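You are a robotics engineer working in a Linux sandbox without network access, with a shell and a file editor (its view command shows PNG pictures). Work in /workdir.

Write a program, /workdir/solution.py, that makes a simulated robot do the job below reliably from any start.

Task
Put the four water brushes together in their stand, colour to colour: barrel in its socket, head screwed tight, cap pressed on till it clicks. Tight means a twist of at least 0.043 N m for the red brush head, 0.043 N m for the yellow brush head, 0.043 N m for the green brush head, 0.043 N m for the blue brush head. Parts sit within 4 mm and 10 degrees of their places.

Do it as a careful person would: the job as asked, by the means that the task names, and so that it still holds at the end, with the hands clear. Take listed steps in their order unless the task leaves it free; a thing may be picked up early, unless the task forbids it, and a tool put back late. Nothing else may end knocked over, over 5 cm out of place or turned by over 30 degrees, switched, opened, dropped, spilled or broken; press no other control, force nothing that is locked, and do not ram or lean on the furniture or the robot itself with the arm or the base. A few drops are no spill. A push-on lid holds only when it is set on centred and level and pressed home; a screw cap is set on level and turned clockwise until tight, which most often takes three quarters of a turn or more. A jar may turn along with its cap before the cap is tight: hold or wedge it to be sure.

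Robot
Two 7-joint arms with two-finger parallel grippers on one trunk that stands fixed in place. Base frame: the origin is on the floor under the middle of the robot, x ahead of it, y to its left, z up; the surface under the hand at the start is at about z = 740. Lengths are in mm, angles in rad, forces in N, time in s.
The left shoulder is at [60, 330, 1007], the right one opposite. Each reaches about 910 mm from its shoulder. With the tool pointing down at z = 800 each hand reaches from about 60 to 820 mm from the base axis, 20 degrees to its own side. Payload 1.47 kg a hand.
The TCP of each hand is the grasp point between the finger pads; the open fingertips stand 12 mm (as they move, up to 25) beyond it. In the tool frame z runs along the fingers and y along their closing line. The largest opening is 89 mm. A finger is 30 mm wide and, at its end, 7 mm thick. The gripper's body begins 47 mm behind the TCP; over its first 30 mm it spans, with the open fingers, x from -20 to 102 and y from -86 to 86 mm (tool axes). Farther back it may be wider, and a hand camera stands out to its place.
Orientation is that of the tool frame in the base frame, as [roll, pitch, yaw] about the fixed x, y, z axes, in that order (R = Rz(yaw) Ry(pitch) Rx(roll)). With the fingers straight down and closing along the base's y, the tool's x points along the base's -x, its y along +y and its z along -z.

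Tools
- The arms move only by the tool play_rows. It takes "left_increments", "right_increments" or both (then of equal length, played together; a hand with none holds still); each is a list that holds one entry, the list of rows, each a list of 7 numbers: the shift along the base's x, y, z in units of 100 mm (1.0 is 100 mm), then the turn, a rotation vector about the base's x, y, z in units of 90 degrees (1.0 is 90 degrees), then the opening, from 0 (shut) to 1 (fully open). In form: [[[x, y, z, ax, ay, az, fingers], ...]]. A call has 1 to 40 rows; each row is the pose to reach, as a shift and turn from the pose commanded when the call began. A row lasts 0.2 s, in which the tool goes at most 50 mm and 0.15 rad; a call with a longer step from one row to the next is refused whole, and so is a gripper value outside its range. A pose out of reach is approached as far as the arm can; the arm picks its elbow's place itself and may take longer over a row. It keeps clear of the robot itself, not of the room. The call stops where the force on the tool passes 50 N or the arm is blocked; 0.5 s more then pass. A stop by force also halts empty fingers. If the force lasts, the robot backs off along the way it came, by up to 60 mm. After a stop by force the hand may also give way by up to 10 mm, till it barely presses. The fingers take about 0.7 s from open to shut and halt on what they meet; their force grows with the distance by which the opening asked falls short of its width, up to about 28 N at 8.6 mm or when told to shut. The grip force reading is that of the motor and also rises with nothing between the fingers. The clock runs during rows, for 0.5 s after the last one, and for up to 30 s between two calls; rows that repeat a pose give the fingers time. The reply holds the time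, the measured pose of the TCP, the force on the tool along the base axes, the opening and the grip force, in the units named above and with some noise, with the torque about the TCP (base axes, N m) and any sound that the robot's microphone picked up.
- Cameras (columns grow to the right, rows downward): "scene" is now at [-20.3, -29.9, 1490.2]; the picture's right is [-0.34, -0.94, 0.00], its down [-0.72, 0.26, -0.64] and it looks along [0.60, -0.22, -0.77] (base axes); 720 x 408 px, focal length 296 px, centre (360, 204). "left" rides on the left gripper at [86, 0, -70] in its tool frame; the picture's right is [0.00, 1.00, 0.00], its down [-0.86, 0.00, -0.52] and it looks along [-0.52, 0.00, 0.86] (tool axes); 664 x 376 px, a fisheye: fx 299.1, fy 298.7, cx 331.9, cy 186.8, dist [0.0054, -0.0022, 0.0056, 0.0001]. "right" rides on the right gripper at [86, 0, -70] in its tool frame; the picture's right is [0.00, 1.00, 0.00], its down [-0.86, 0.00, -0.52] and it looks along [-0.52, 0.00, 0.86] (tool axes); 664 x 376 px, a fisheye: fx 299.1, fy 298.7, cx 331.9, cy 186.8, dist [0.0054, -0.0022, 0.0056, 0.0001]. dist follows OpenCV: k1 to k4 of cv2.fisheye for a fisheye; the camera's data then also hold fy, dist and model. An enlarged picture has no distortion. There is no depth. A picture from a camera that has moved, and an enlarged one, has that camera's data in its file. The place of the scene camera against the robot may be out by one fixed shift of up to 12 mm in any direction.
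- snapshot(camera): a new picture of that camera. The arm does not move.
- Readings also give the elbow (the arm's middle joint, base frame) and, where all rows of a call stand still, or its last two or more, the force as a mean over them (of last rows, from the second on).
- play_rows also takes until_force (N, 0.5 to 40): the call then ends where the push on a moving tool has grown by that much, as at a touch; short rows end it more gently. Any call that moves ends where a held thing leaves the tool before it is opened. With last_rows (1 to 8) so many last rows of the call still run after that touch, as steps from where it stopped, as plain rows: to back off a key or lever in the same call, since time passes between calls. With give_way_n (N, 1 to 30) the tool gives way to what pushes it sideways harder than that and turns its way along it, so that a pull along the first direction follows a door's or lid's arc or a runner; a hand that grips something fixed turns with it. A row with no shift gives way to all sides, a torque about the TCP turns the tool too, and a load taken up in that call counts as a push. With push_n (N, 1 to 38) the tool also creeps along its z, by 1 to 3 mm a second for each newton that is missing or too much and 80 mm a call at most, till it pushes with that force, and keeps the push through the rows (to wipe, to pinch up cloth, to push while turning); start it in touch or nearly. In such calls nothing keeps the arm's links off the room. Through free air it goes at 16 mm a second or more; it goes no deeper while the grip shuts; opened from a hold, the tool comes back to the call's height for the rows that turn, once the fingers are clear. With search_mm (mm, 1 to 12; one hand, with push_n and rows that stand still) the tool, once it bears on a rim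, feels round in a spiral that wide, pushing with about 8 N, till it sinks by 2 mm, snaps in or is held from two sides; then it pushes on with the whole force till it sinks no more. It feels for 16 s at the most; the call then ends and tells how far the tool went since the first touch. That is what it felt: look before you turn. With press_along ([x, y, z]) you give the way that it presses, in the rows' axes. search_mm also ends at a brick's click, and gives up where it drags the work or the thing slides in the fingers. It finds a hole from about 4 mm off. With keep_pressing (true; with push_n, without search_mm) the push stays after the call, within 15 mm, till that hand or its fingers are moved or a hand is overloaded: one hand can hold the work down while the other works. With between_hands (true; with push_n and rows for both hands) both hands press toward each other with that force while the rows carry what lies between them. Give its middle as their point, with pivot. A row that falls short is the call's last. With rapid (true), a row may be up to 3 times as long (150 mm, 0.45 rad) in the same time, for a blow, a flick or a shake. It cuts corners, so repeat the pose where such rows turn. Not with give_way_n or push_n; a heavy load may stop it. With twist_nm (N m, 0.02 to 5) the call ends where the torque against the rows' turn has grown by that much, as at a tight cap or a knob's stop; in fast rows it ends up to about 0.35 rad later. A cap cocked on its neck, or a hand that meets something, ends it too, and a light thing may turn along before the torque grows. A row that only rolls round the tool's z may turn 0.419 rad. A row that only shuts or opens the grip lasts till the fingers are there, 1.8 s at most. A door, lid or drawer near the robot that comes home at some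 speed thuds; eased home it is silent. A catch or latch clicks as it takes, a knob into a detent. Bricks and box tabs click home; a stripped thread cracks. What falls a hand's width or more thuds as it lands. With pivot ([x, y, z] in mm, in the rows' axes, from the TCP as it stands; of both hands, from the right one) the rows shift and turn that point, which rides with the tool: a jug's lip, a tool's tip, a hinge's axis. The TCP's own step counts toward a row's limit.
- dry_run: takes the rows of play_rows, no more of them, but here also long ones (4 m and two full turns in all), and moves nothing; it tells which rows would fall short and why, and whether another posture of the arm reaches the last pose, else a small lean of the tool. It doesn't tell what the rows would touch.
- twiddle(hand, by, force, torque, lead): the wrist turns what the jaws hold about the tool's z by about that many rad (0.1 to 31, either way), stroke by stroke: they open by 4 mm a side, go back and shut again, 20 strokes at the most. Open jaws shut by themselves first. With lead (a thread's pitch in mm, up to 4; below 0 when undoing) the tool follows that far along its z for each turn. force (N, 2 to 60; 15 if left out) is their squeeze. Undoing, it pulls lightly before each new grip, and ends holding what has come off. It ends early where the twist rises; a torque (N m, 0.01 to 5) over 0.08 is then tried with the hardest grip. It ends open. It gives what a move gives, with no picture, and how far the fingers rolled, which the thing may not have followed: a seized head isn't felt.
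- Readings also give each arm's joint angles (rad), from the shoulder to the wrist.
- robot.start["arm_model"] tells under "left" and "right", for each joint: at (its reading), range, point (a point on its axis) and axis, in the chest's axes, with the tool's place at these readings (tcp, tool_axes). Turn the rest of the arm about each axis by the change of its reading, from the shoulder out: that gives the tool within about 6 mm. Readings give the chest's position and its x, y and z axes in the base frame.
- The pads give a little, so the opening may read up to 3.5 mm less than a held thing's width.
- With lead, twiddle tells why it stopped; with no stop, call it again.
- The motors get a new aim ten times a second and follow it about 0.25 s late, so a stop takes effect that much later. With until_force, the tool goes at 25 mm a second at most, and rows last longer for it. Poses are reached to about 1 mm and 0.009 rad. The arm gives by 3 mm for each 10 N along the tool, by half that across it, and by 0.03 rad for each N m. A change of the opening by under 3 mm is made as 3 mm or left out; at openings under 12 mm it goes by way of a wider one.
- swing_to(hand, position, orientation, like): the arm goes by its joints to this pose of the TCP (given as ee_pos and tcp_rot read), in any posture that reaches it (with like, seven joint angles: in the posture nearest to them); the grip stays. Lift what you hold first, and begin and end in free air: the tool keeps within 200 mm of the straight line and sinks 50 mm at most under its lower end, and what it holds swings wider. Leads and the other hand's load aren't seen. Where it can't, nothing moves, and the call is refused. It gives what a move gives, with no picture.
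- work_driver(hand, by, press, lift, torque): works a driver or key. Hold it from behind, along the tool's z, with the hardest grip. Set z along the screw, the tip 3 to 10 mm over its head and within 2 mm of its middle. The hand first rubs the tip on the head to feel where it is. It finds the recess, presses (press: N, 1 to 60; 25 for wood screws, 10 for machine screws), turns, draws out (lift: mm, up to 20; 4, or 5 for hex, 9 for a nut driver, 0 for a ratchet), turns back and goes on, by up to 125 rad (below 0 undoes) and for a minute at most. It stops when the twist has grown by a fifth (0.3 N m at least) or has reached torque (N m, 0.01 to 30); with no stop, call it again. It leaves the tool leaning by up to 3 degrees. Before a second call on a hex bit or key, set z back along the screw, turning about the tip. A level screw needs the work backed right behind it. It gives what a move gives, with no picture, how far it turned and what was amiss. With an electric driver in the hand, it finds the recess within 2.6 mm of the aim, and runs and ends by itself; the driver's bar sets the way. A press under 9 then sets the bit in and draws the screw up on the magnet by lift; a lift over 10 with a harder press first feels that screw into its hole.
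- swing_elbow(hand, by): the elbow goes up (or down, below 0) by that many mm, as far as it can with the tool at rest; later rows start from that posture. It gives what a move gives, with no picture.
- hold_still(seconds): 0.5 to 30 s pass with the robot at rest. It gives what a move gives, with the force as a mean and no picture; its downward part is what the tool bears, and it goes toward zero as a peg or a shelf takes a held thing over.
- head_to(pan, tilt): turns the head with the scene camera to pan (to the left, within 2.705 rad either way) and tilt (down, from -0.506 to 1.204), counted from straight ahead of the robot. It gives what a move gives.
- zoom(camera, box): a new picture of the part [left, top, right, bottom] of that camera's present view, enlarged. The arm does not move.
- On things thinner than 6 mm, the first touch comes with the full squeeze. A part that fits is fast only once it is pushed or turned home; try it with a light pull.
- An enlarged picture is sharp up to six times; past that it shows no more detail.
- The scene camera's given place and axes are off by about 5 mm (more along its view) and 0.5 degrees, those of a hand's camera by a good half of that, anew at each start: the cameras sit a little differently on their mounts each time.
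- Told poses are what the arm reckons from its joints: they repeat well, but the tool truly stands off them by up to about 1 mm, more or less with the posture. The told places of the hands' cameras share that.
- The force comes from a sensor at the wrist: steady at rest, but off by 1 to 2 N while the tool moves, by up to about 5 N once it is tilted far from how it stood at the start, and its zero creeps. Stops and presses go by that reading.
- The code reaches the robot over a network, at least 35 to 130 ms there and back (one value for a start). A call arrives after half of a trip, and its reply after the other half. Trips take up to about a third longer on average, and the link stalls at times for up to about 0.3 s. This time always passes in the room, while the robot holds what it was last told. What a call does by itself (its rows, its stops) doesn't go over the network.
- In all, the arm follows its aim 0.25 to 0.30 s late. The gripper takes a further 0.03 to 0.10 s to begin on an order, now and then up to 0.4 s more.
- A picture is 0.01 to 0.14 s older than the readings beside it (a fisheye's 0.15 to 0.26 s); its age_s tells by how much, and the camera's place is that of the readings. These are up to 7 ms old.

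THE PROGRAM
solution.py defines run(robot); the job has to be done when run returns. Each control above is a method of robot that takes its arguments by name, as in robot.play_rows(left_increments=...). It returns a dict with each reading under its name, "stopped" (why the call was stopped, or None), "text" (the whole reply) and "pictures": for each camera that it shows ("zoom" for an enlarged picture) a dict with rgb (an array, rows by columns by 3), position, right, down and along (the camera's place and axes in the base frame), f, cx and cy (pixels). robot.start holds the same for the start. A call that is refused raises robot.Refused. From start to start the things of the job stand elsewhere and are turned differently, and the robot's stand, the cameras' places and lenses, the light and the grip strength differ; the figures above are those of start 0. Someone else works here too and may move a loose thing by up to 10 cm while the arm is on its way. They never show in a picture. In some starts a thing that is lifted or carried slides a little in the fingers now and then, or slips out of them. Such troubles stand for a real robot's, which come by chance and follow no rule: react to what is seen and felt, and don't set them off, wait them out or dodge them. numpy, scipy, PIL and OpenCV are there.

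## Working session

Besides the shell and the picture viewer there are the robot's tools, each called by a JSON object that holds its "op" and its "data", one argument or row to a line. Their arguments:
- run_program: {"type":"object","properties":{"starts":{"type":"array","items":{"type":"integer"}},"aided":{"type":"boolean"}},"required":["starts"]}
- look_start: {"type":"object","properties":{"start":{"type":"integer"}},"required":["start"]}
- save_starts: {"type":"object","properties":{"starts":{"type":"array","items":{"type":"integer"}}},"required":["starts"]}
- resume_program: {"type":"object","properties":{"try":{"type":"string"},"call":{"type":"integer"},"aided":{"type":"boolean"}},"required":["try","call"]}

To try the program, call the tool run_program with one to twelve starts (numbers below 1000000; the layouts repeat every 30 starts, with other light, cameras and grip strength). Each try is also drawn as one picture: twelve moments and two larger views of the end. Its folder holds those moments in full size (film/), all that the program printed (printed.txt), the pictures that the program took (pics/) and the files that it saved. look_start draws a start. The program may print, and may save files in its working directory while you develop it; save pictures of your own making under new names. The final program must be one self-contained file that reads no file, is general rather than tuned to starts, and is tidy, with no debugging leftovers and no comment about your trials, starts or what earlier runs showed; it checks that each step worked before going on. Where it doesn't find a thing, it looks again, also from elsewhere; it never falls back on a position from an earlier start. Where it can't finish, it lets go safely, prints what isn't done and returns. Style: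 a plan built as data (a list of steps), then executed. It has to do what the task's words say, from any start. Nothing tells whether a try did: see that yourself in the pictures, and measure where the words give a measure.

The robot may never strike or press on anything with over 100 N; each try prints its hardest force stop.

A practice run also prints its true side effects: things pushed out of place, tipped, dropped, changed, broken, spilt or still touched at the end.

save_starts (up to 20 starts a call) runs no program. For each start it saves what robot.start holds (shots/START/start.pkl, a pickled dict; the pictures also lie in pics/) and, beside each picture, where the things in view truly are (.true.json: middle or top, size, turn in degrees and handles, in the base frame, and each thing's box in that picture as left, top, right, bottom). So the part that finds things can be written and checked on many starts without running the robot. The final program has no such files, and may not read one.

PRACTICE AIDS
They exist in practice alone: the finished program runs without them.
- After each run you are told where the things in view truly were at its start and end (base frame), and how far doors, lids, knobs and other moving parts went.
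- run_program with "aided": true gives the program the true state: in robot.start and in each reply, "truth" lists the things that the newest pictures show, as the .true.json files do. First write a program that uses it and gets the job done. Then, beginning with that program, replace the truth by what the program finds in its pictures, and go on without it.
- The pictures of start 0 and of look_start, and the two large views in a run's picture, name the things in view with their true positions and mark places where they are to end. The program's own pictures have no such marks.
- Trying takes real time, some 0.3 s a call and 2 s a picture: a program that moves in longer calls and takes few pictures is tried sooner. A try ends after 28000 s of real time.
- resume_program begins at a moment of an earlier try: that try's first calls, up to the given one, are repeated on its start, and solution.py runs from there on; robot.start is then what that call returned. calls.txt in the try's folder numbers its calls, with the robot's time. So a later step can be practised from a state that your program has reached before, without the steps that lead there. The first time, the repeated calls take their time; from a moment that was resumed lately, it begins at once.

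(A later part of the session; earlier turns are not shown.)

{"op": "run_program", "data": {
  "starts": [65,66,67,68,69,70,71,72,73,74,75,76],
  "aided": true
}}

```text
start 65: the program ran to its end; ended at 1327 s after 664 calls; force stops 0; side effects: none; picture: runs/046_start65/film.png
truly, at the start (base frame, mm): brush stand middle [471.0, -31.0, 760.0], turned 124.0 degrees; red brush barrel middle [558.0, -345.0, 764.0], turned -89.0 degrees; yellow brush barrel middle [557.0, -241.0, 764.0], turned -89.0 degrees; green brush barrel middle [559.0, -397.0, 764.0], turned -89.0 degrees; blue brush barrel middle [557.0, -293.0, 764.0], turned -89.0 degrees; red brush head middle [729.0, 41.0, 748.0], turned 176.0 degrees; red brush cap middle [503.0, -463.0, 747.0], turned -168.0 degrees; yellow brush head middle [603.0, -140.0, 748.0], turned -56.0 degrees; yellow brush cap middle [667.0, -442.0, 748.0], turned -67.0 degrees; green brush head middle [707.0, -224.0, 758.0], turned -17.0 degrees; green brush cap middle [579.0, -503.0, 747.0], turned 24.0 degrees; blue brush head middle [420.0, -226.0, 748.0], turned -130.0 degrees; blue brush cap middle [695.0, -391.0, 756.0], turned -96.0 degrees; barrel board middle [556.0, -319.0, 748.0], turned -89.0 degrees
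truly, at the end (base frame, mm): brush stand middle [471.0, -31.0, 760.0], turned 124.0 degrees; red brush barrel middle [513.0, -104.0, 799.0], turned -59.0 degrees; yellow brush barrel middle [482.0, -58.0, 799.0], turned 121.0 degrees; green brush barrel middle [450.0, -11.0, 799.0], turned 124.0 degrees; blue brush barrel middle [419.0, 35.0, 799.0], turned -58.0 degrees; red brush head middle [513.0, -104.0, 868.0], turned 53.0 degrees; red brush cap middle [513.0, -104.0, 881.0], turned -87.0 degrees; yellow brush head middle [482.0, -58.0, 868.0], turned 77.0 degrees; yellow brush cap middle [482.0, -58.0, 881.0], turned 19.0 degrees; green brush head middle [450.0, -11.0, 868.0], turned 83.0 degrees; green brush cap middle [450.0, -11.0, 881.0], turned -132.0 degrees; blue brush head middle [419.0, 35.0, 868.0], turned 153.0 degrees; blue brush cap middle [419.0, 35.0, 881.0], turned 138.0 degrees; stamp frame middle [555.0, 273.0, 774.0], turned -90.0 degrees; barrel board middle [556.0, -319.0, 748.0], turned -89.0 degrees
All four brushes are assembled.

start 66: the program ran to its end; ended at 1146 s after 570 calls; force stops 0; side effects: none; picture: runs/046_start66/film.png
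truly, at the start (base frame, mm): brush stand middle [489.0, -58.0, 760.0], turned -144.0 degrees; red brush barrel middle [556.0, -441.0, 764.0], turned -87.0 degrees; yellow brush barrel middle [550.0, -337.0, 764.0], turned -87.0 degrees; green brush barrel middle [558.0, -493.0, 764.0], turned -87.0 degrees; blue brush barrel middle [553.0, -389.0, 764.0], turned -87.0 degrees; red brush head middle [797.0, -58.0, 748.0], turned 170.0 degrees; red brush cap middle [636.0, -128.0, 748.0], turned -179.0 degrees; yellow brush head middle [646.0, -70.0, 746.0], turned 133.0 degrees; yellow brush cap middle [513.0, -197.0, 747.0], turned -54.0 degrees; green brush head middle [630.0, -243.0, 748.0], turned 62.0 degrees; green brush cap middle [793.0, -235.0, 748.0], turned -75.0 degrees; blue brush head middle [664.0, -9.0, 748.0], turned -123.0 degrees; blue brush cap middle [552.0, -209.0, 748.0], turned -177.0 degrees; barrel board middle [553.0, -415.0, 748.0], turned -87.0 degrees; stamp frame middle [605.0, 223.0, 774.0], turned -90.0 degrees; peg board middle [735.0, -248.0, 749.0], turned -90.0 degrees
truly, at the end (base frame, mm): brush stand middle [489.0, -58.0, 760.0], turned -144.0 degrees; red brush barrel middle [561.0, -13.0, 799.0], turned 33.0 degrees; yellow brush barrel middle [515.0, -46.0, 799.0], turned 36.0 degrees; green brush barrel middle [471.0, -80.0, 799.0], turned -144.0 degrees; blue brush barrel middle [425.0, -113.0, 799.0], turned -147.0 degrees; red brush head middle [561.0, -13.0, 868.0], turned -31.0 degrees; red brush cap middle [561.0, -13.0, 881.0], turned 79.0 degrees; yellow brush head middle [515.0, -46.0, 868.0], turned 143.0 degrees; yellow brush cap middle [515.0, -46.0, 881.0], turned -37.0 degrees; green brush head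 middle [471.0, -80.0, 868.0], turned 112.0 degrees; green brush cap middle [471.0, -80.0, 881.0], turned 114.0 degrees; blue brush head middle [425.0, -113.0, 868.0], turned 125.0 degrees; blue brush cap middle [425.0, -113.0, 881.0], turned 129.0 degrees; barrel board middle [553.0, -415.0, 748.0], turned -87.0 degrees
All four brushes are assembled.

start 67: the program ran to its end; ended at 1386 s after 737 calls; force stops 0; side effects: none; picture: runs/046_start67/film.png
truly, at the start (base frame, mm): brush stand middle [456.0, -63.0, 760.0], turned -157.0 degrees; red brush barrel middle [547.0, -363.0, 764.0], turned -90.0 degrees; yellow brush barrel middle [547.0, -259.0, 764.0], turned -90.0 degrees; green brush barrel middle [547.0, -415.0, 764.0], turned -90.0 degrees; blue brush barrel middle [547.0, -311.0, 764.0], turned -90.0 degrees; red brush head middle [750.0, -317.0, 748.0], turned -12.0 degrees; red brush cap middle [766.0, -140.0, 747.0], turned 27.0 degrees; yellow brush head middle [593.0, -198.0, 746.0], turned -93.0 degrees; yellow brush cap middle [642.0, -434.0, 748.0], turned -4.0 degrees; green brush head middle [662.0, 32.0, 748.0], turned -79.0 degrees; green brush cap middle [451.0, -351.0, 747.0], turned -71.0 degrees; blue brush head middle [653.0, -345.0, 755.0], turned -27.0 degrees; blue brush cap middle [452.0, -190.0, 748.0], turned 27.0 degrees; barrel board middle [545.0, -337.0, 748.0], turned -90.0 degrees; stamp frame middle [555.0, 273.0, 774.0], turned -90.0 degrees; thumb nut middle [680.0, 252.0, 756.0], turned 90.0 degrees
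truly, at the end (base frame, mm): brush stand middle [456.0, -63.0, 760.0], turned -157.0 degrees; red brush barrel middle [535.0, -35.0, 799.0], turned 22.0 degrees; yellow brush barrel middle [484.0, -57.0, 799.0], turned 21.0 degrees; green brush barrel middle [433.0, -80.0, 799.0], turned 23.0 degrees; blue brush barrel middle [381.0, -102.0, 799.0], turned -158.0 degrees; red brush head middle [535.0, -35.0, 868.0], turned 136.0 degrees; red brush cap middle [535.0, -35.0, 881.0], turned 105.0 degrees; yellow brush head middle [484.0, -57.0, 868.0], turned 144.0 degrees; yellow brush cap middle [484.0, -57.0, 881.0], turned 109.0 degrees; green brush head middle [433.0, -80.0, 868.0], turned 133.0 degrees; green brush cap middle [433.0, -80.0, 881.0], turned 109.0 degrees; blue brush head middle [381.0, -102.0, 868.0], turned 124.0 degrees; blue brush cap middle [381.0, -102.0, 881.0], turned 115.0 degrees; stamp frame middle [555.0, 273.0, 774.0], turned -90.0 degrees; barrel board middle [545.0, -337.0, 748.0], turned -90.0 degrees
All four brushes are assembled.

start 68: the program ran to its end; ended at 1464 s after 736 calls; force stops 0; side effects: none; picture: runs/046_start68/film.png
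truly, at the start (base frame, mm): brush stand middle [571.0, -172.0, 760.0], turned 0.0 degrees; red brush barrel middle [647.0, -414.0, 764.0], turned -90.0 degrees; yellow brush barrel middle [647.0, -310.0, 764.0], turned -90.0 degrees; green brush barrel middle [647.0, -466.0, 764.0], turned -90.0 degrees; blue brush barrel middle [647.0, -362.0, 764.0], turned -90.0 degrees; red brush head middle [840.0, -417.0, 748.0], turned 170.0 degrees; red brush cap middle [732.0, -419.0, 752.0], turned 179.0 degrees; yellow brush head middle [552.0, -257.0, 746.0], turned -140.0 degrees; yellow brush cap middle [560.0, -104.0, 748.0], turned 63.0 degrees; green brush head middle [638.0, -91.0, 748.0], turned -110.0 degrees; green brush cap middle [549.0, -336.0, 747.0], turned -158.0 degrees; blue brush head middle [628.0, -1.0, 746.0], turned 65.0 degrees; blue brush cap middle [733.0, -496.0, 748.0], turned -88.0 degrees; barrel board middle [645.0, -388.0, 748.0], turned -90.0 degrees; stamp frame middle [655.0, 223.0, 774.0], turned -90.0 degrees
truly, at the end (base frame, mm): brush stand middle [571.0, -172.0, 760.0], turned 0.0 degrees; red brush barrel middle [487.0, -166.0, 799.0], turned -1.0 degrees; yellow brush barrel middle [543.0, -166.0, 799.0], turned -2.0 degrees; green brush barrel middle [599.0, -166.0, 799.0], turned -2.0 degrees; blue brush barrel middle [655.0, -165.0, 799.0], turned -3.0 degrees; red brush head middle [487.0, -166.0, 868.0], turned 49.0 degrees; red brush cap middle [487.0, -166.0, 881.0], turned 122.0 degrees; yellow brush head middle [543.0, -166.0, 868.0], turned 113.0 degrees; yellow brush cap middle [543.0, -166.0, 881.0], turned 39.0 degrees; green brush head middle [599.0, -166.0, 868.0], turned 91.0 degrees; green brush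 cap middle [599.0, -166.0, 881.0], turned -103.0 degrees; blue brush head middle [655.0, -165.0, 868.0], turned -102.0 degrees; blue brush cap middle [655.0, -165.0, 881.0], turned -128.0 degrees
All four brushes are assembled.

start 69: the program ran to its end; ended at 1296 s after 635 calls; force stops 0; side effects: none; picture: runs/046_start69/film.png
truly, at the start (base frame, mm): brush stand middle [546.0, 44.0, 760.0], turned -102.0 degrees; red brush barrel middle [500.0, -331.0, 764.0], turned -79.0 degrees; yellow brush barrel middle [480.0, -229.0, 764.0], turned -79.0 degrees; green brush barrel middle [510.0, -382.0, 764.0], turned -79.0 degrees; blue brush barrel middle [490.0, -280.0, 764.0], turned -79.0 degrees; red brush head middle [652.0, 78.0, 748.0], turned 122.0 degrees; red brush cap middle [755.0, -402.0, 748.0], turned -84.0 degrees; yellow brush head middle [759.0, -184.0, 755.0], turned -171.0 degrees; yellow brush cap middle [695.0, -241.0, 753.0], turned 124.0 degrees; green brush head middle [697.0, -193.0, 752.0], turned -155.0 degrees; green brush cap middle [545.0, -126.0, 747.0], turned -91.0 degrees; blue brush head middle [646.0, 1.0, 748.0], turned 30.0 degrees; blue brush cap middle [507.0, -122.0, 747.0], turned -21.0 degrees; barrel board middle [494.0, -306.0, 748.0], turned -79.0 degrees; stamp frame middle [605.0, 323.0, 774.0], turned -90.0 degrees
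truly, at the end (base frame, mm): brush stand middle [546.0, 44.0, 760.0], turned -102.0 degrees; red brush barrel middle [568.0, 125.0, 799.0], turned -103.0 degrees; yellow brush barrel middle [557.0, 70.0, 799.0], turned -105.0 degrees; green brush barrel middle [546.0, 15.0, 799.0], turned -102.0 degrees; blue brush barrel middle [535.0, -39.0, 799.0], turned -104.0 degrees; red brush head middle [568.0, 125.0, 868.0], turned 81.0 degrees; red brush cap middle [568.0, 125.0, 881.0], turned 122.0 degrees; yellow brush head middle [557.0, 70.0, 868.0], turned 164.0 degrees; yellow brush cap middle [557.0, 70.0, 881.0], turned -116.0 degrees; green brush head middle [546.0, 15.0, 868.0], turned 165.0 degrees; green brush cap middle [546.0, 15.0, 881.0], turned 169.0 degrees; blue brush head middle [535.0, -39.0, 868.0], turned -178.0 degrees; blue brush cap middle [535.0, -39.0, 881.0], turned -21.0 degrees; barrel board middle [494.0, -306.0, 748.0], turned -79.0 degrees
All four brushes are assembled.

start 70: the program ran to its end; ended at 1441 s after 698 calls; force stops 0; side effects: none; picture: runs/046_start70/film.png
truly, at the start (base frame, mm): brush stand middle [466.0, 0.0, 760.0], turned 4.0 degrees; red brush barrel middle [469.0, -397.0, 764.0], turned -101.0 degrees; yellow brush barrel middle [490.0, -295.0, 764.0], turned -101.0 degrees; green brush barrel middle [459.0, -448.0, 764.0], turned -101.0 degrees; blue brush barrel middle [479.0, -346.0, 764.0], turned -101.0 degrees; red brush head middle [767.0, -214.0, 746.0], turned -160.0 degrees; red brush cap middle [596.0, 66.0, 748.0], turned 122.0 degrees; yellow brush head middle [427.0, -125.0, 748.0], turned 125.0 degrees; yellow brush cap middle [655.0, -231.0, 756.0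], turned 69.0 degrees; green brush head middle [524.0, -174.0, 748.0], turned -36.0 degrees; green brush cap middle [584.0, -395.0, 748.0], turned -146.0 degrees; blue brush head middle [670.0, -167.0, 755.0], turned 68.0 degrees; blue brush cap middle [604.0, -138.0, 747.0], turned -80.0 degrees; barrel board middle [473.0, -371.0, 748.0], turned -101.0 degrees; stamp frame middle [555.0, 273.0, 774.0], turned -90.0 degrees; peg board middle [684.0, -179.0, 749.0], turned -91.0 degrees
truly, at the end (base frame, mm): brush stand middle [466.0, 0.0, 760.0], turned 4.0 degrees; red brush barrel middle [382.0, -1.0, 799.0], turned 2.0 degrees; yellow brush barrel middle [437.0, 3.0, 799.0], turned 1.0 degrees; green brush barrel middle [493.0, 8.0, 799.0], turned 2.0 degrees; blue brush barrel middle [549.0, 12.0, 799.0], turned 3.0 degrees; red brush head middle [382.0, -1.0, 868.0], turned -109.0 degrees; red brush cap middle [382.0, -1.0, 881.0], turned 38.0 degrees; yellow brush head middle [437.0, 3.0, 868.0], turned -69.0 degrees; yellow brush cap middle [437.0, 3.0, 881.0], turned -86.0 degrees; green brush head middle [493.0, 8.0, 868.0], turned -58.0 degrees; green brush cap middle [493.0, 8.0, 881.0], turned 122.0 degrees; blue brush head middle [549.0, 12.0, 868.0], turned -46.0 degrees; blue brush cap middle [549.0, 12.0, 881.0], turned -87.0 degrees; barrel board middle [473.0, -371.0, 748.0], turned -101.0 degrees; stamp frame middle [555.0, 273.0, 774.0], turned -90.0 degrees
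All four brushes are assembled.

start 71: the program ran to its end; ended at 1595 s after 812 calls; force stops 0; side effects: none; picture: runs/046_start71/film.png
truly, at the start (base frame, mm): brush stand middle [508.0, -21.0, 760.0], turned -128.0 degrees; red brush barrel middle [551.0, -304.0, 764.0], turned -91.0 degrees; yellow brush barrel middle [553.0, -200.0, 764.0], turned -91.0 degrees; green brush barrel middle [551.0, -356.0, 764.0], turned -91.0 degrees; blue brush barrel middle [552.0, -252.0, 764.0], turned -91.0 degrees; red brush head middle [720.0, 154.0, 748.0], turned -9.0 degrees; red brush cap middle [454.0, -257.0, 747.0], turned -180.0 degrees; yellow brush head middle [656.0, -69.0, 755.0], turned 77.0 degrees; yellow brush cap middle [708.0, -276.0, 756.0], turned 89.0 degrees; green brush head middle [745.0, -176.0, 746.0], turned -136.0 degrees; green brush cap middle [695.0, -186.0, 756.0], turned 84.0 degrees; blue brush head middle [745.0, -73.0, 748.0], turned 90.0 degrees; blue brush cap middle [658.0, 88.0, 747.0], turned 129.0 degrees; stamp frame middle [555.0, 323.0, 774.0], turned -90.0 degrees; barrel board middle [550.0, -278.0, 748.0], turned -91.0 degrees; thumb nut middle [680.0, 303.0, 756.0], turned 90.0 degrees
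truly, at the end (base frame, mm): brush stand middle [507.0, -21.0, 760.0], turned -128.0 degrees; red brush barrel middle [564.0, 41.0, 799.0], turned -129.0 degrees; yellow brush barrel middle [530.0, -3.0, 799.0], turned -129.0 degrees; green brush barrel middle [495.0, -47.0, 799.0], turned -128.0 degrees; blue brush barrel middle [461.0, -91.0, 799.0], turned -129.0 degrees; red brush head middle [564.0, 41.0, 868.0], turned 93.0 degrees; red brush cap middle [564.0, 41.0, 881.0], turned -180.0 degrees; yellow brush head middle [530.0, -3.0, 868.0], turned -161.0 degrees; yellow brush cap middle [530.0, -3.0, 881.0], turned 126.0 degrees; green brush head middle [495.0, -47.0, 868.0], turned 117.0 degrees; green brush cap middle [495.0, -47.0, 881.0], turned 153.0 degrees; blue brush head middle [461.0, -91.0, 868.0], turned -163.0 degrees; blue brush cap middle [461.0, -91.0, 881.0], turned 140.0 degrees; stamp frame middle [555.0, 323.0, 774.0], turned -90.0 degrees; barrel board middle [550.0, -278.0, 748.0], turned -91.0 degrees
set on the blue head: the fingers missed the blue head
All four brushes are assembled.

start 72: the program ran to its end; ended at 1617 s after 813 calls; force stops 0; side effects: none; picture: runs/046_start72/film.png
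truly, at the start (base frame, mm): brush stand middle [515.0, -3.0, 760.0], turned 172.0 degrees; red brush barrel middle [575.0, -443.0, 764.0], turned -99.0 degrees; yellow brush barrel middle [590.0, -340.0, 764.0], turned -99.0 degrees; green brush barrel middle [567.0, -495.0, 764.0], turned -99.0 degrees; blue brush barrel middle [583.0, -392.0, 764.0], turned -99.0 degrees; red brush head middle [715.0, -77.0, 752.0], turned 124.0 degrees; red brush cap middle [499.0, -232.0, 748.0], turned -150.0 degrees; yellow brush head middle [728.0, -412.0, 755.0], turned -124.0 degrees; yellow brush cap middle [705.0, -193.0, 753.0], turned -178.0 degrees; green brush head middle [644.0, -243.0, 746.0], turned -124.0 degrees; green brush cap middle [668.0, -343.0, 747.0], turned 11.0 degrees; blue brush head middle [610.0, -96.0, 746.0], turned 49.0 degrees; blue brush cap middle [808.0, -238.0, 747.0], turned -23.0 degrees; barrel board middle [577.0, -417.0, 748.0], turned -99.0 degrees; stamp frame middle [605.0, 223.0, 774.0], turned -90.0 degrees
truly, at the end (base frame, mm): brush stand middle [515.0, -3.0, 760.0], turned 172.0 degrees; red brush barrel middle [598.0, -21.0, 799.0], turned -10.0 degrees; yellow brush barrel middle [542.0, -13.0, 799.0], turned -9.0 degrees; green brush barrel middle [487.0, -5.0, 799.0], turned 171.0 degrees; blue brush barrel middle [432.0, 2.0, 799.0], turned 171.0 degrees; red brush head middle [598.0, -21.0, 868.0], turned -48.0 degrees; red brush cap middle [598.0, -21.0, 881.0], turned -83.0 degrees; yellow brush head middle [542.0, -13.0, 868.0], turned 88.0 degrees; yellow brush cap middle [542.0, -13.0, 881.0], turned -81.0 degrees; green brush head middle [487.0, -5.0, 868.0], turned -95.0 degrees; green brush cap middle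 [487.0, -5.0, 881.0], turned 161.0 degrees; blue brush head middle [432.0, 2.0, 868.0], turned 159.0 degrees; blue brush cap middle [432.0, 2.0, 881.0], turned -12.0 degrees
set on the green cap: the fingers missed the green cap
All four brushes are assembled.

start 73: the program ran to its end; ended at 1571 s after 762 calls; force stops 0; side effects: none; picture: runs/046_start73/film.png
truly, at the start (base frame, mm): brush stand middle [506.0, -16.0, 760.0], turned 107.0 degrees; red brush barrel middle [428.0, -333.0, 764.0], turned -88.0 degrees; yellow brush barrel middle [424.0, -229.0, 764.0], turned -88.0 degrees; green brush barrel middle [429.0, -385.0, 764.0], turned -88.0 degrees; blue brush barrel middle [426.0, -281.0, 764.0], turned -88.0 degrees; red brush head middle [624.0, -229.0, 748.0], turned 166.0 degrees; red brush cap middle [737.0, -99.0, 747.0], turned -29.0 degrees; yellow brush head middle [663.0, 74.0, 746.0], turned -42.0 degrees; yellow brush cap middle [713.0, -357.0, 756.0], turned 102.0 degrees; green brush head middle [755.0, -178.0, 746.0], turned -163.0 degrees; green brush cap middle [736.0, -316.0, 752.0], turned 40.0 degrees; blue brush head middle [599.0, -306.0, 746.0], turned -38.0 degrees; blue brush cap middle [614.0, -118.0, 748.0], turned -152.0 degrees; barrel board middle [425.0, -307.0, 748.0], turned -88.0 degrees; peg board middle [685.0, -197.0, 749.0], turned -90.0 degrees; stamp frame middle [555.0, 273.0, 774.0], turned -90.0 degrees
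truly, at the end (base frame, mm): brush stand middle [505.0, -16.0, 760.0], turned 107.0 degrees; red brush barrel middle [524.0, -98.0, 799.0], turned -75.0 degrees; yellow brush barrel middle [508.0, -44.0, 799.0], turned -75.0 degrees; green brush barrel middle [492.0, 9.0, 799.0], turned -74.0 degrees; blue brush barrel middle [475.0, 63.0, 799.0], turned -74.0 degrees; red brush head middle [524.0, -98.0, 868.0], turned 38.0 degrees; red brush cap middle [524.0, -98.0, 881.0], turned -166.0 degrees; yellow brush head middle [508.0, -44.0, 868.0], turned 58.0 degrees; yellow brush cap middle [508.0, -44.0, 881.0], turned -178.0 degrees; green brush head middle [492.0, 9.0, 868.0], turned -98.0 degrees; green brush cap middle [492.0, 9.0, 881.0], turned 137.0 degrees; blue brush head middle [475.0, 63.0, 868.0], turned -172.0 degrees; blue brush cap middle [475.0, 63.0, 881.0], turned 12.0 degrees; barrel board middle [425.0, -307.0, 748.0], turned -88.0 degrees; stamp frame middle [555.0, 273.0, 774.0], turned -90.0 degrees
All four brushes are assembled.

start 74: the program ran to its end; ended at 1486 s after 757 calls; force stops 0; side effects: none; picture: runs/046_start74/film.png
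truly, at the start (base frame, mm): brush stand middle [424.0, -39.0, 760.0], turned -38.0 degrees; red brush barrel middle [459.0, -320.0, 764.0], turned -103.0 degrees; yellow brush barrel middle [483.0, -219.0, 764.0], turned -103.0 degrees; green brush barrel middle [447.0, -371.0, 764.0], turned -103.0 degrees; blue brush barrel middle [471.0, -269.0, 764.0], turned -103.0 degrees; red brush head middle [598.0, -194.0, 746.0], turned -24.0 degrees; red brush cap middle [758.0, -240.0, 747.0], turned -25.0 degrees; yellow brush head middle [680.0, -419.0, 748.0], turned -167.0 degrees; yellow brush cap middle [748.0, -372.0, 747.0], turned -113.0 degrees; green brush head middle [696.0, -79.0, 755.0], turned 140.0 degrees; green brush cap middle [525.0, -429.0, 748.0], turned 47.0 degrees; blue brush head middle [746.0, -27.0, 746.0], turned -60.0 degrees; blue brush cap middle [747.0, -132.0, 748.0], turned -174.0 degrees; barrel board middle [464.0, -294.0, 748.0], turned -103.0 degrees; peg board middle [672.0, -173.0, 749.0], turned -92.0 degrees; stamp frame middle [555.0, 273.0, 774.0], turned -90.0 degrees
truly, at the end (base frame, mm): brush stand middle [424.0, -39.0, 760.0], turned -38.0 degrees; red brush barrel middle [362.0, 18.0, 799.0], turned 139.0 degrees; yellow brush barrel middle [406.0, -17.0, 799.0], turned 140.0 degrees; green brush barrel middle [450.0, -51.0, 799.0], turned 140.0 degrees; blue brush barrel middle [494.0, -86.0, 799.0], turned 139.0 degrees; red brush head middle [362.0, 18.0, 868.0], turned 5.0 degrees; red brush cap middle [362.0, 18.0, 881.0], turned 112.0 degrees; yellow brush head middle [406.0, -17.0, 868.0], turned -101.0 degrees; yellow brush cap middle [406.0, -17.0, 881.0], turned 85.0 degrees; green brush head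 middle [450.0, -51.0, 868.0], turned 41.0 degrees; green brush cap middle [450.0, -51.0, 881.0], turned -108.0 degrees; blue brush head middle [494.0, -86.0, 868.0], turned 75.0 degrees; blue brush cap middle [494.0, -86.0, 881.0], turned -1.0 degrees; barrel board middle [464.0, -294.0, 748.0], turned -103.0 degrees; stamp frame middle [555.0, 273.0, 774.0], turned -90.0 degrees
All four brushes are assembled.

start 75: the program ran to its end; ended at 1451 s after 731 calls; force stops 0; side effects: none; picture: runs/046_start75/film.png
truly, at the start (base frame, mm): brush stand middle [529.0, -29.0, 760.0], turned 60.0 degrees; red brush barrel middle [597.0, -363.0, 764.0], turned -90.0 degrees; yellow brush barrel middle [597.0, -259.0, 764.0], turned -90.0 degrees; green brush barrel middle [597.0, -415.0, 764.0], turned -90.0 degrees; blue brush barrel middle [597.0, -311.0, 764.0], turned -90.0 degrees; red brush head middle [813.0, -89.0, 746.0], turned -162.0 degrees; red brush cap middle [812.0, -284.0, 747.0], turned 140.0 degrees; yellow brush head middle [671.0, -37.0, 748.0], turned 156.0 degrees; yellow brush cap middle [679.0, -303.0, 747.0], turned 157.0 degrees; green brush head middle [684.0, 53.0, 746.0], turned 33.0 degrees; green brush cap middle [735.0, -417.0, 748.0], turned -19.0 degrees; blue brush head middle [676.0, -133.0, 746.0], turned 24.0 degrees; blue brush cap middle [502.0, -390.0, 747.0], turned -148.0 degrees; barrel board middle [595.0, -337.0, 748.0], turned -90.0 degrees; stamp frame middle [605.0, 273.0, 774.0], turned -90.0 degrees
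truly, at the end (base frame, mm): brush stand middle [530.0, -29.0, 760.0], turned 60.0 degrees; red brush barrel middle [482.0, -99.0, 799.0], turned -122.0 degrees; yellow brush barrel middle [510.0, -50.0, 799.0], turned -121.0 degrees; green brush barrel middle [538.0, -2.0, 799.0], turned -120.0 degrees; blue brush barrel middle [566.0, 47.0, 799.0], turned -122.0 degrees; red brush head middle [482.0, -99.0, 868.0], turned -62.0 degrees; red brush cap middle [482.0, -99.0, 881.0], turned 91.0 degrees; yellow brush head middle [510.0, -50.0, 868.0], turned 139.0 degrees; yellow brush cap middle [510.0, -50.0, 881.0], turned -89.0 degrees; green brush head middle [538.0, -2.0, 868.0], turned -177.0 degrees; green brush cap middle [538.0, -2.0, 881.0], turned 46.0 degrees; blue brush head middle [566.0, 47.0, 868.0], turned 140.0 degrees; blue brush cap middle [566.0, 47.0, 881.0], turned 166.0 degrees
All four brushes are assembled.

start 76: the program ran to its end; ended at 2065 s after 1021 calls; force stops 0; side effects: none; picture: runs/046_start76/film.png
truly, at the start (base frame, mm): brush stand middle [573.0, -173.0, 760.0], turned -81.0 degrees; red brush barrel middle [443.0, -491.0, 764.0], turned -110.0 degrees; yellow brush barrel middle [479.0, -393.0, 764.0], turned -110.0 degrees; green brush barrel middle [425.0, -540.0, 764.0], turned -110.0 degrees; blue brush barrel middle [461.0, -442.0, 764.0], turned -110.0 degrees; red brush head middle [738.0, -176.0, 749.0], turned -57.0 degrees; red brush cap middle [666.0, -544.0, 747.0], turned 110.0 degrees; yellow brush head middle [674.0, -345.0, 755.0], turned 42.0 degrees; yellow brush cap middle [693.0, -515.0, 748.0], turned -109.0 degrees; green brush head middle [397.0, -258.0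, 748.0], turned -114.0 degrees; green brush cap middle [703.0, -219.0, 756.0], turned -12.0 degrees; blue brush head middle [458.0, -212.0, 746.0], turned -139.0 degrees; blue brush cap middle [708.0, -553.0, 748.0], turned -123.0 degrees; barrel board middle [450.0, -466.0, 748.0], turned -110.0 degrees; stamp frame middle [555.0, 173.0, 774.0], turned -90.0 degrees
truly, at the end (base frame, mm): brush stand middle [573.0, -173.0, 760.0], turned -81.0 degrees; red brush barrel middle [565.0, -89.0, 799.0], turned -84.0 degrees; yellow brush barrel middle [575.0, -144.0, 799.0], turned -82.0 degrees; green brush barrel middle [584.0, -199.0, 799.0], turned -84.0 degrees; blue brush barrel middle [593.0, -254.0, 799.0], turned -83.0 degrees; red brush head middle [565.0, -89.0, 868.0], turned 98.0 degrees; red brush cap middle [565.0, -89.0, 881.0], turned 85.0 degrees; yellow brush head middle [575.0, -144.0, 868.0], turned -154.0 degrees; yellow brush cap middle [575.0, -144.0, 881.0], turned -21.0 degrees; green brush head middle [584.0, -199.0, 868.0], turned -141.0 degrees; green brush cap middle [531.0, 20.0, 762.0], turned 35.0 degrees; blue brush head middle [593.0, -254.0, 868.0], turned -125.0 degrees; blue brush cap middle [593.0, -254.0, 881.0], turned 132.0 degrees; red letter peg middle [507.0, 453.0, 762.0], turned -90.0 degrees; barrel board middle [450.0, -466.0, 748.0], turned -110.0 degrees; letter rack middle [540.0, 453.0, 749.0], turned -90.0 degrees
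set on the green cap: the green cap slipped out of the fingers
set on the green cap: the green cap is not where it was
set on the green cap: the green cap is not where it was
set on the green cap: the green cap is not where it was
set on the green cap: the green cap is not where it was
set on the green cap: the green cap is not where it was
set on the green cap: the green cap is not where it was
set on the green cap: the fingertips did not come down on the green cap
set on the green cap: the green cap is not where it was
set on the green cap: the green cap is not where it was
set on the green cap: the green cap is not where it was
set on the green cap: the green cap is not where it was
Not done: set on the green cap; press the green cap home
```

```bash
cd /workdir && grep -n -i "green cap" runs/046_start76/debug.txt | cut -c1-220 | head -70; ls runs/046_start76 | grep -v pkl | tail -40 | tr '\n' ' '
```

```text
201:set on the green cap #621 t 1301.80
202:  pick green cap right (25, 1, 0, 0, 0) m4.5 cost 1.8  cpu 0.64
203:  loose green cap ag 0.95 rev 0.88 white 0.00 0.00 moved [-3.   0.2 -0. ] err [-1.3  1.  -1.5] tilt 90/90
204:  pick green cap right (25, 1, 0, 0, 0) m4.5 cost 1.1  cpu 0.66
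206:  lay down green cap #635
208:!! set on the green cap: the green cap slipped out of the fingers #638
211:  pick green cap left (45, 1, 0, 0, 0) m4.5 cost 2.7  cpu 0.11
212:  loose green cap ag 0.11 rev 0.13 white 0.00 0.00 moved [0. 0. 0.] err [-27.7 363.4  -2.5] tilt 136/0
214:!! set on the green cap: the green cap is not where it was #668
217:  pick green cap left (25, 0, 0, 0, 0) m4.5 cost 0.6  cpu 5.02
218:  loose green cap ag 0.04 rev 0.06 white 0.00 0.00 moved [0. 0. 0.] err [-24.6 353.5  12.9] tilt 45/0
220:!! set on the green cap: the green cap is not where it was #696
239:set on the green cap #755 t 1544.20
240:  pick green cap left (0, 0, 0, 0, 0) m4.5 cost 0.7  cpu 4.38
241:  loose green cap ag 0.02 rev 0.07 white 0.00 0.00 moved [0. 0. 0.] err [-27.1 344.2  23.5] tilt 38/0
243:!! set on the green cap: the green cap is not where it was #764
246:  pick green cap left (45, 0, -14, 0, 0) m4.5 cost 1.8  cpu 2.69
247:  loose green cap ag 0.07 rev 0.11 white 0.00 0.00 moved [0. 0. 0.] err [-22.5 360.6   4.4] tilt 47/0
249:!! set on the green cap: the green cap is not where it was #794
252:  pick green cap left (35, 0, 0, 0, 2) m4.5 cost 4.2 M cpu 4.02
253:  loose green cap ag 0.07 rev 0.10 white 0.00 0.00 moved [0. 0. 0.] err [-29.  344.6  22.3] tilt 42/0
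255:!! set on the green cap: the green cap is not where it was #822
260:set on the green cap #844 t 1716.80
261:  pick green cap left (0, 1, 0, 0, 0) m4.5 cost 0.8  cpu 3.42
262:  loose green cap ag 0.03 rev 0.19 white 0.00 0.00 moved [0. 0. 0.] err [-27.2 343.5  26.1] tilt 135/0
264:!! set on the green cap: the green cap is not where it was #850
267:  pick green cap right (45, 1, -150, -25, 0) m2 cost 8.9  cpu 1.15
268:  ASIDE for green cap False
269:  loose green cap ag 0.81 rev 0.81 white 0.00 0.00 moved [ 0.1  0.3 -5.8] err [ 1.3  0.3 -5.7] tilt 178/0
271:  NUDGE green cap None [ 0.1  0.3 -5.8] #883 err [ 1.3  0.3 -5.7] tilt 178/0
273:!! set on the green cap: the fingertips did not come down on the green cap #883
276:  pick green cap left (25, 1, -14, 0, 0) m4.5 cost 1.3  cpu 3.28
277:  loose green cap ag 0.02 rev 0.16 white 0.00 0.00 moved [0. 0. 0.] err [-25.8 343.8  26.4] tilt 137/0
279:!! set on the green cap: the green cap is not where it was #911
282:set on the green cap #931 t 1875.90
283:  pick green cap left (55, 0, 0, 0, 2) m4.5 cost 5.6 M cpu 0.41
284:  loose green cap ag 0.05 rev 0.11 white 0.00 0.00 moved [0. 0. 0.] err [-26.5 363.4  -1.1] tilt 45/0
286:!! set on the green cap: the green cap is not where it was #938
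289:  pick green cap left (45, 0, 0, 0, 0) m4.5 cost 1.2  cpu 3.92
290:  loose green cap ag 0.04 rev 0.09 white 0.00 0.00 moved [0. 0. 0.] err [-24.5 357.1   8.5] tilt 47/0
292:!! set on the green cap: the green cap is not where it was #966
295:  pick green cap left (0, 0, 0, 0, 0) m4.5 cost 1.3  cpu 5.24
296:  loose green cap ag 0.07 rev 0.17 white 0.00 0.00 moved [0. 0. 0.] err [-28.5 344.9  24.3] tilt 45/0
298:!! set on the green cap: the green cap is not where it was #994
302:!! Not done: set on the green cap; press the green cap home #1017
d0525_loose.jpg d0541_grip.jpg d0541_mounted.jpg d0543_grip.jpg d0543_mounted.jpg d0550_mounted.jpg d0555_mounted.jpg d0567_loose.jpg d0589_loose.jpg d0604_grip.jpg d0604_mounted.jpg d0606_grip.jpg d0606_mounted.jpg d0611_mounted.jpg d0616_mounted.jpg d0627_loose.jpg d0668_loose.jpg d0696_loose.jpg d0724_loose.jpg d0739_grip.jpg d0739_mounted.jpg d0741_grip.jpg d0741_mounted.jpg d0746_mounted.jpg d0751_mounted.jpg d0764_loose.jpg d0794_loose.jpg d0822_loose.jpg d0850_loose.jpg d0879_loose.jpg d0911_loose.jpg d0938_loose.jpg d0966_loose.jpg d0994_loose.jpg debug.txt film film.png pics printed.txt solution.py 
```

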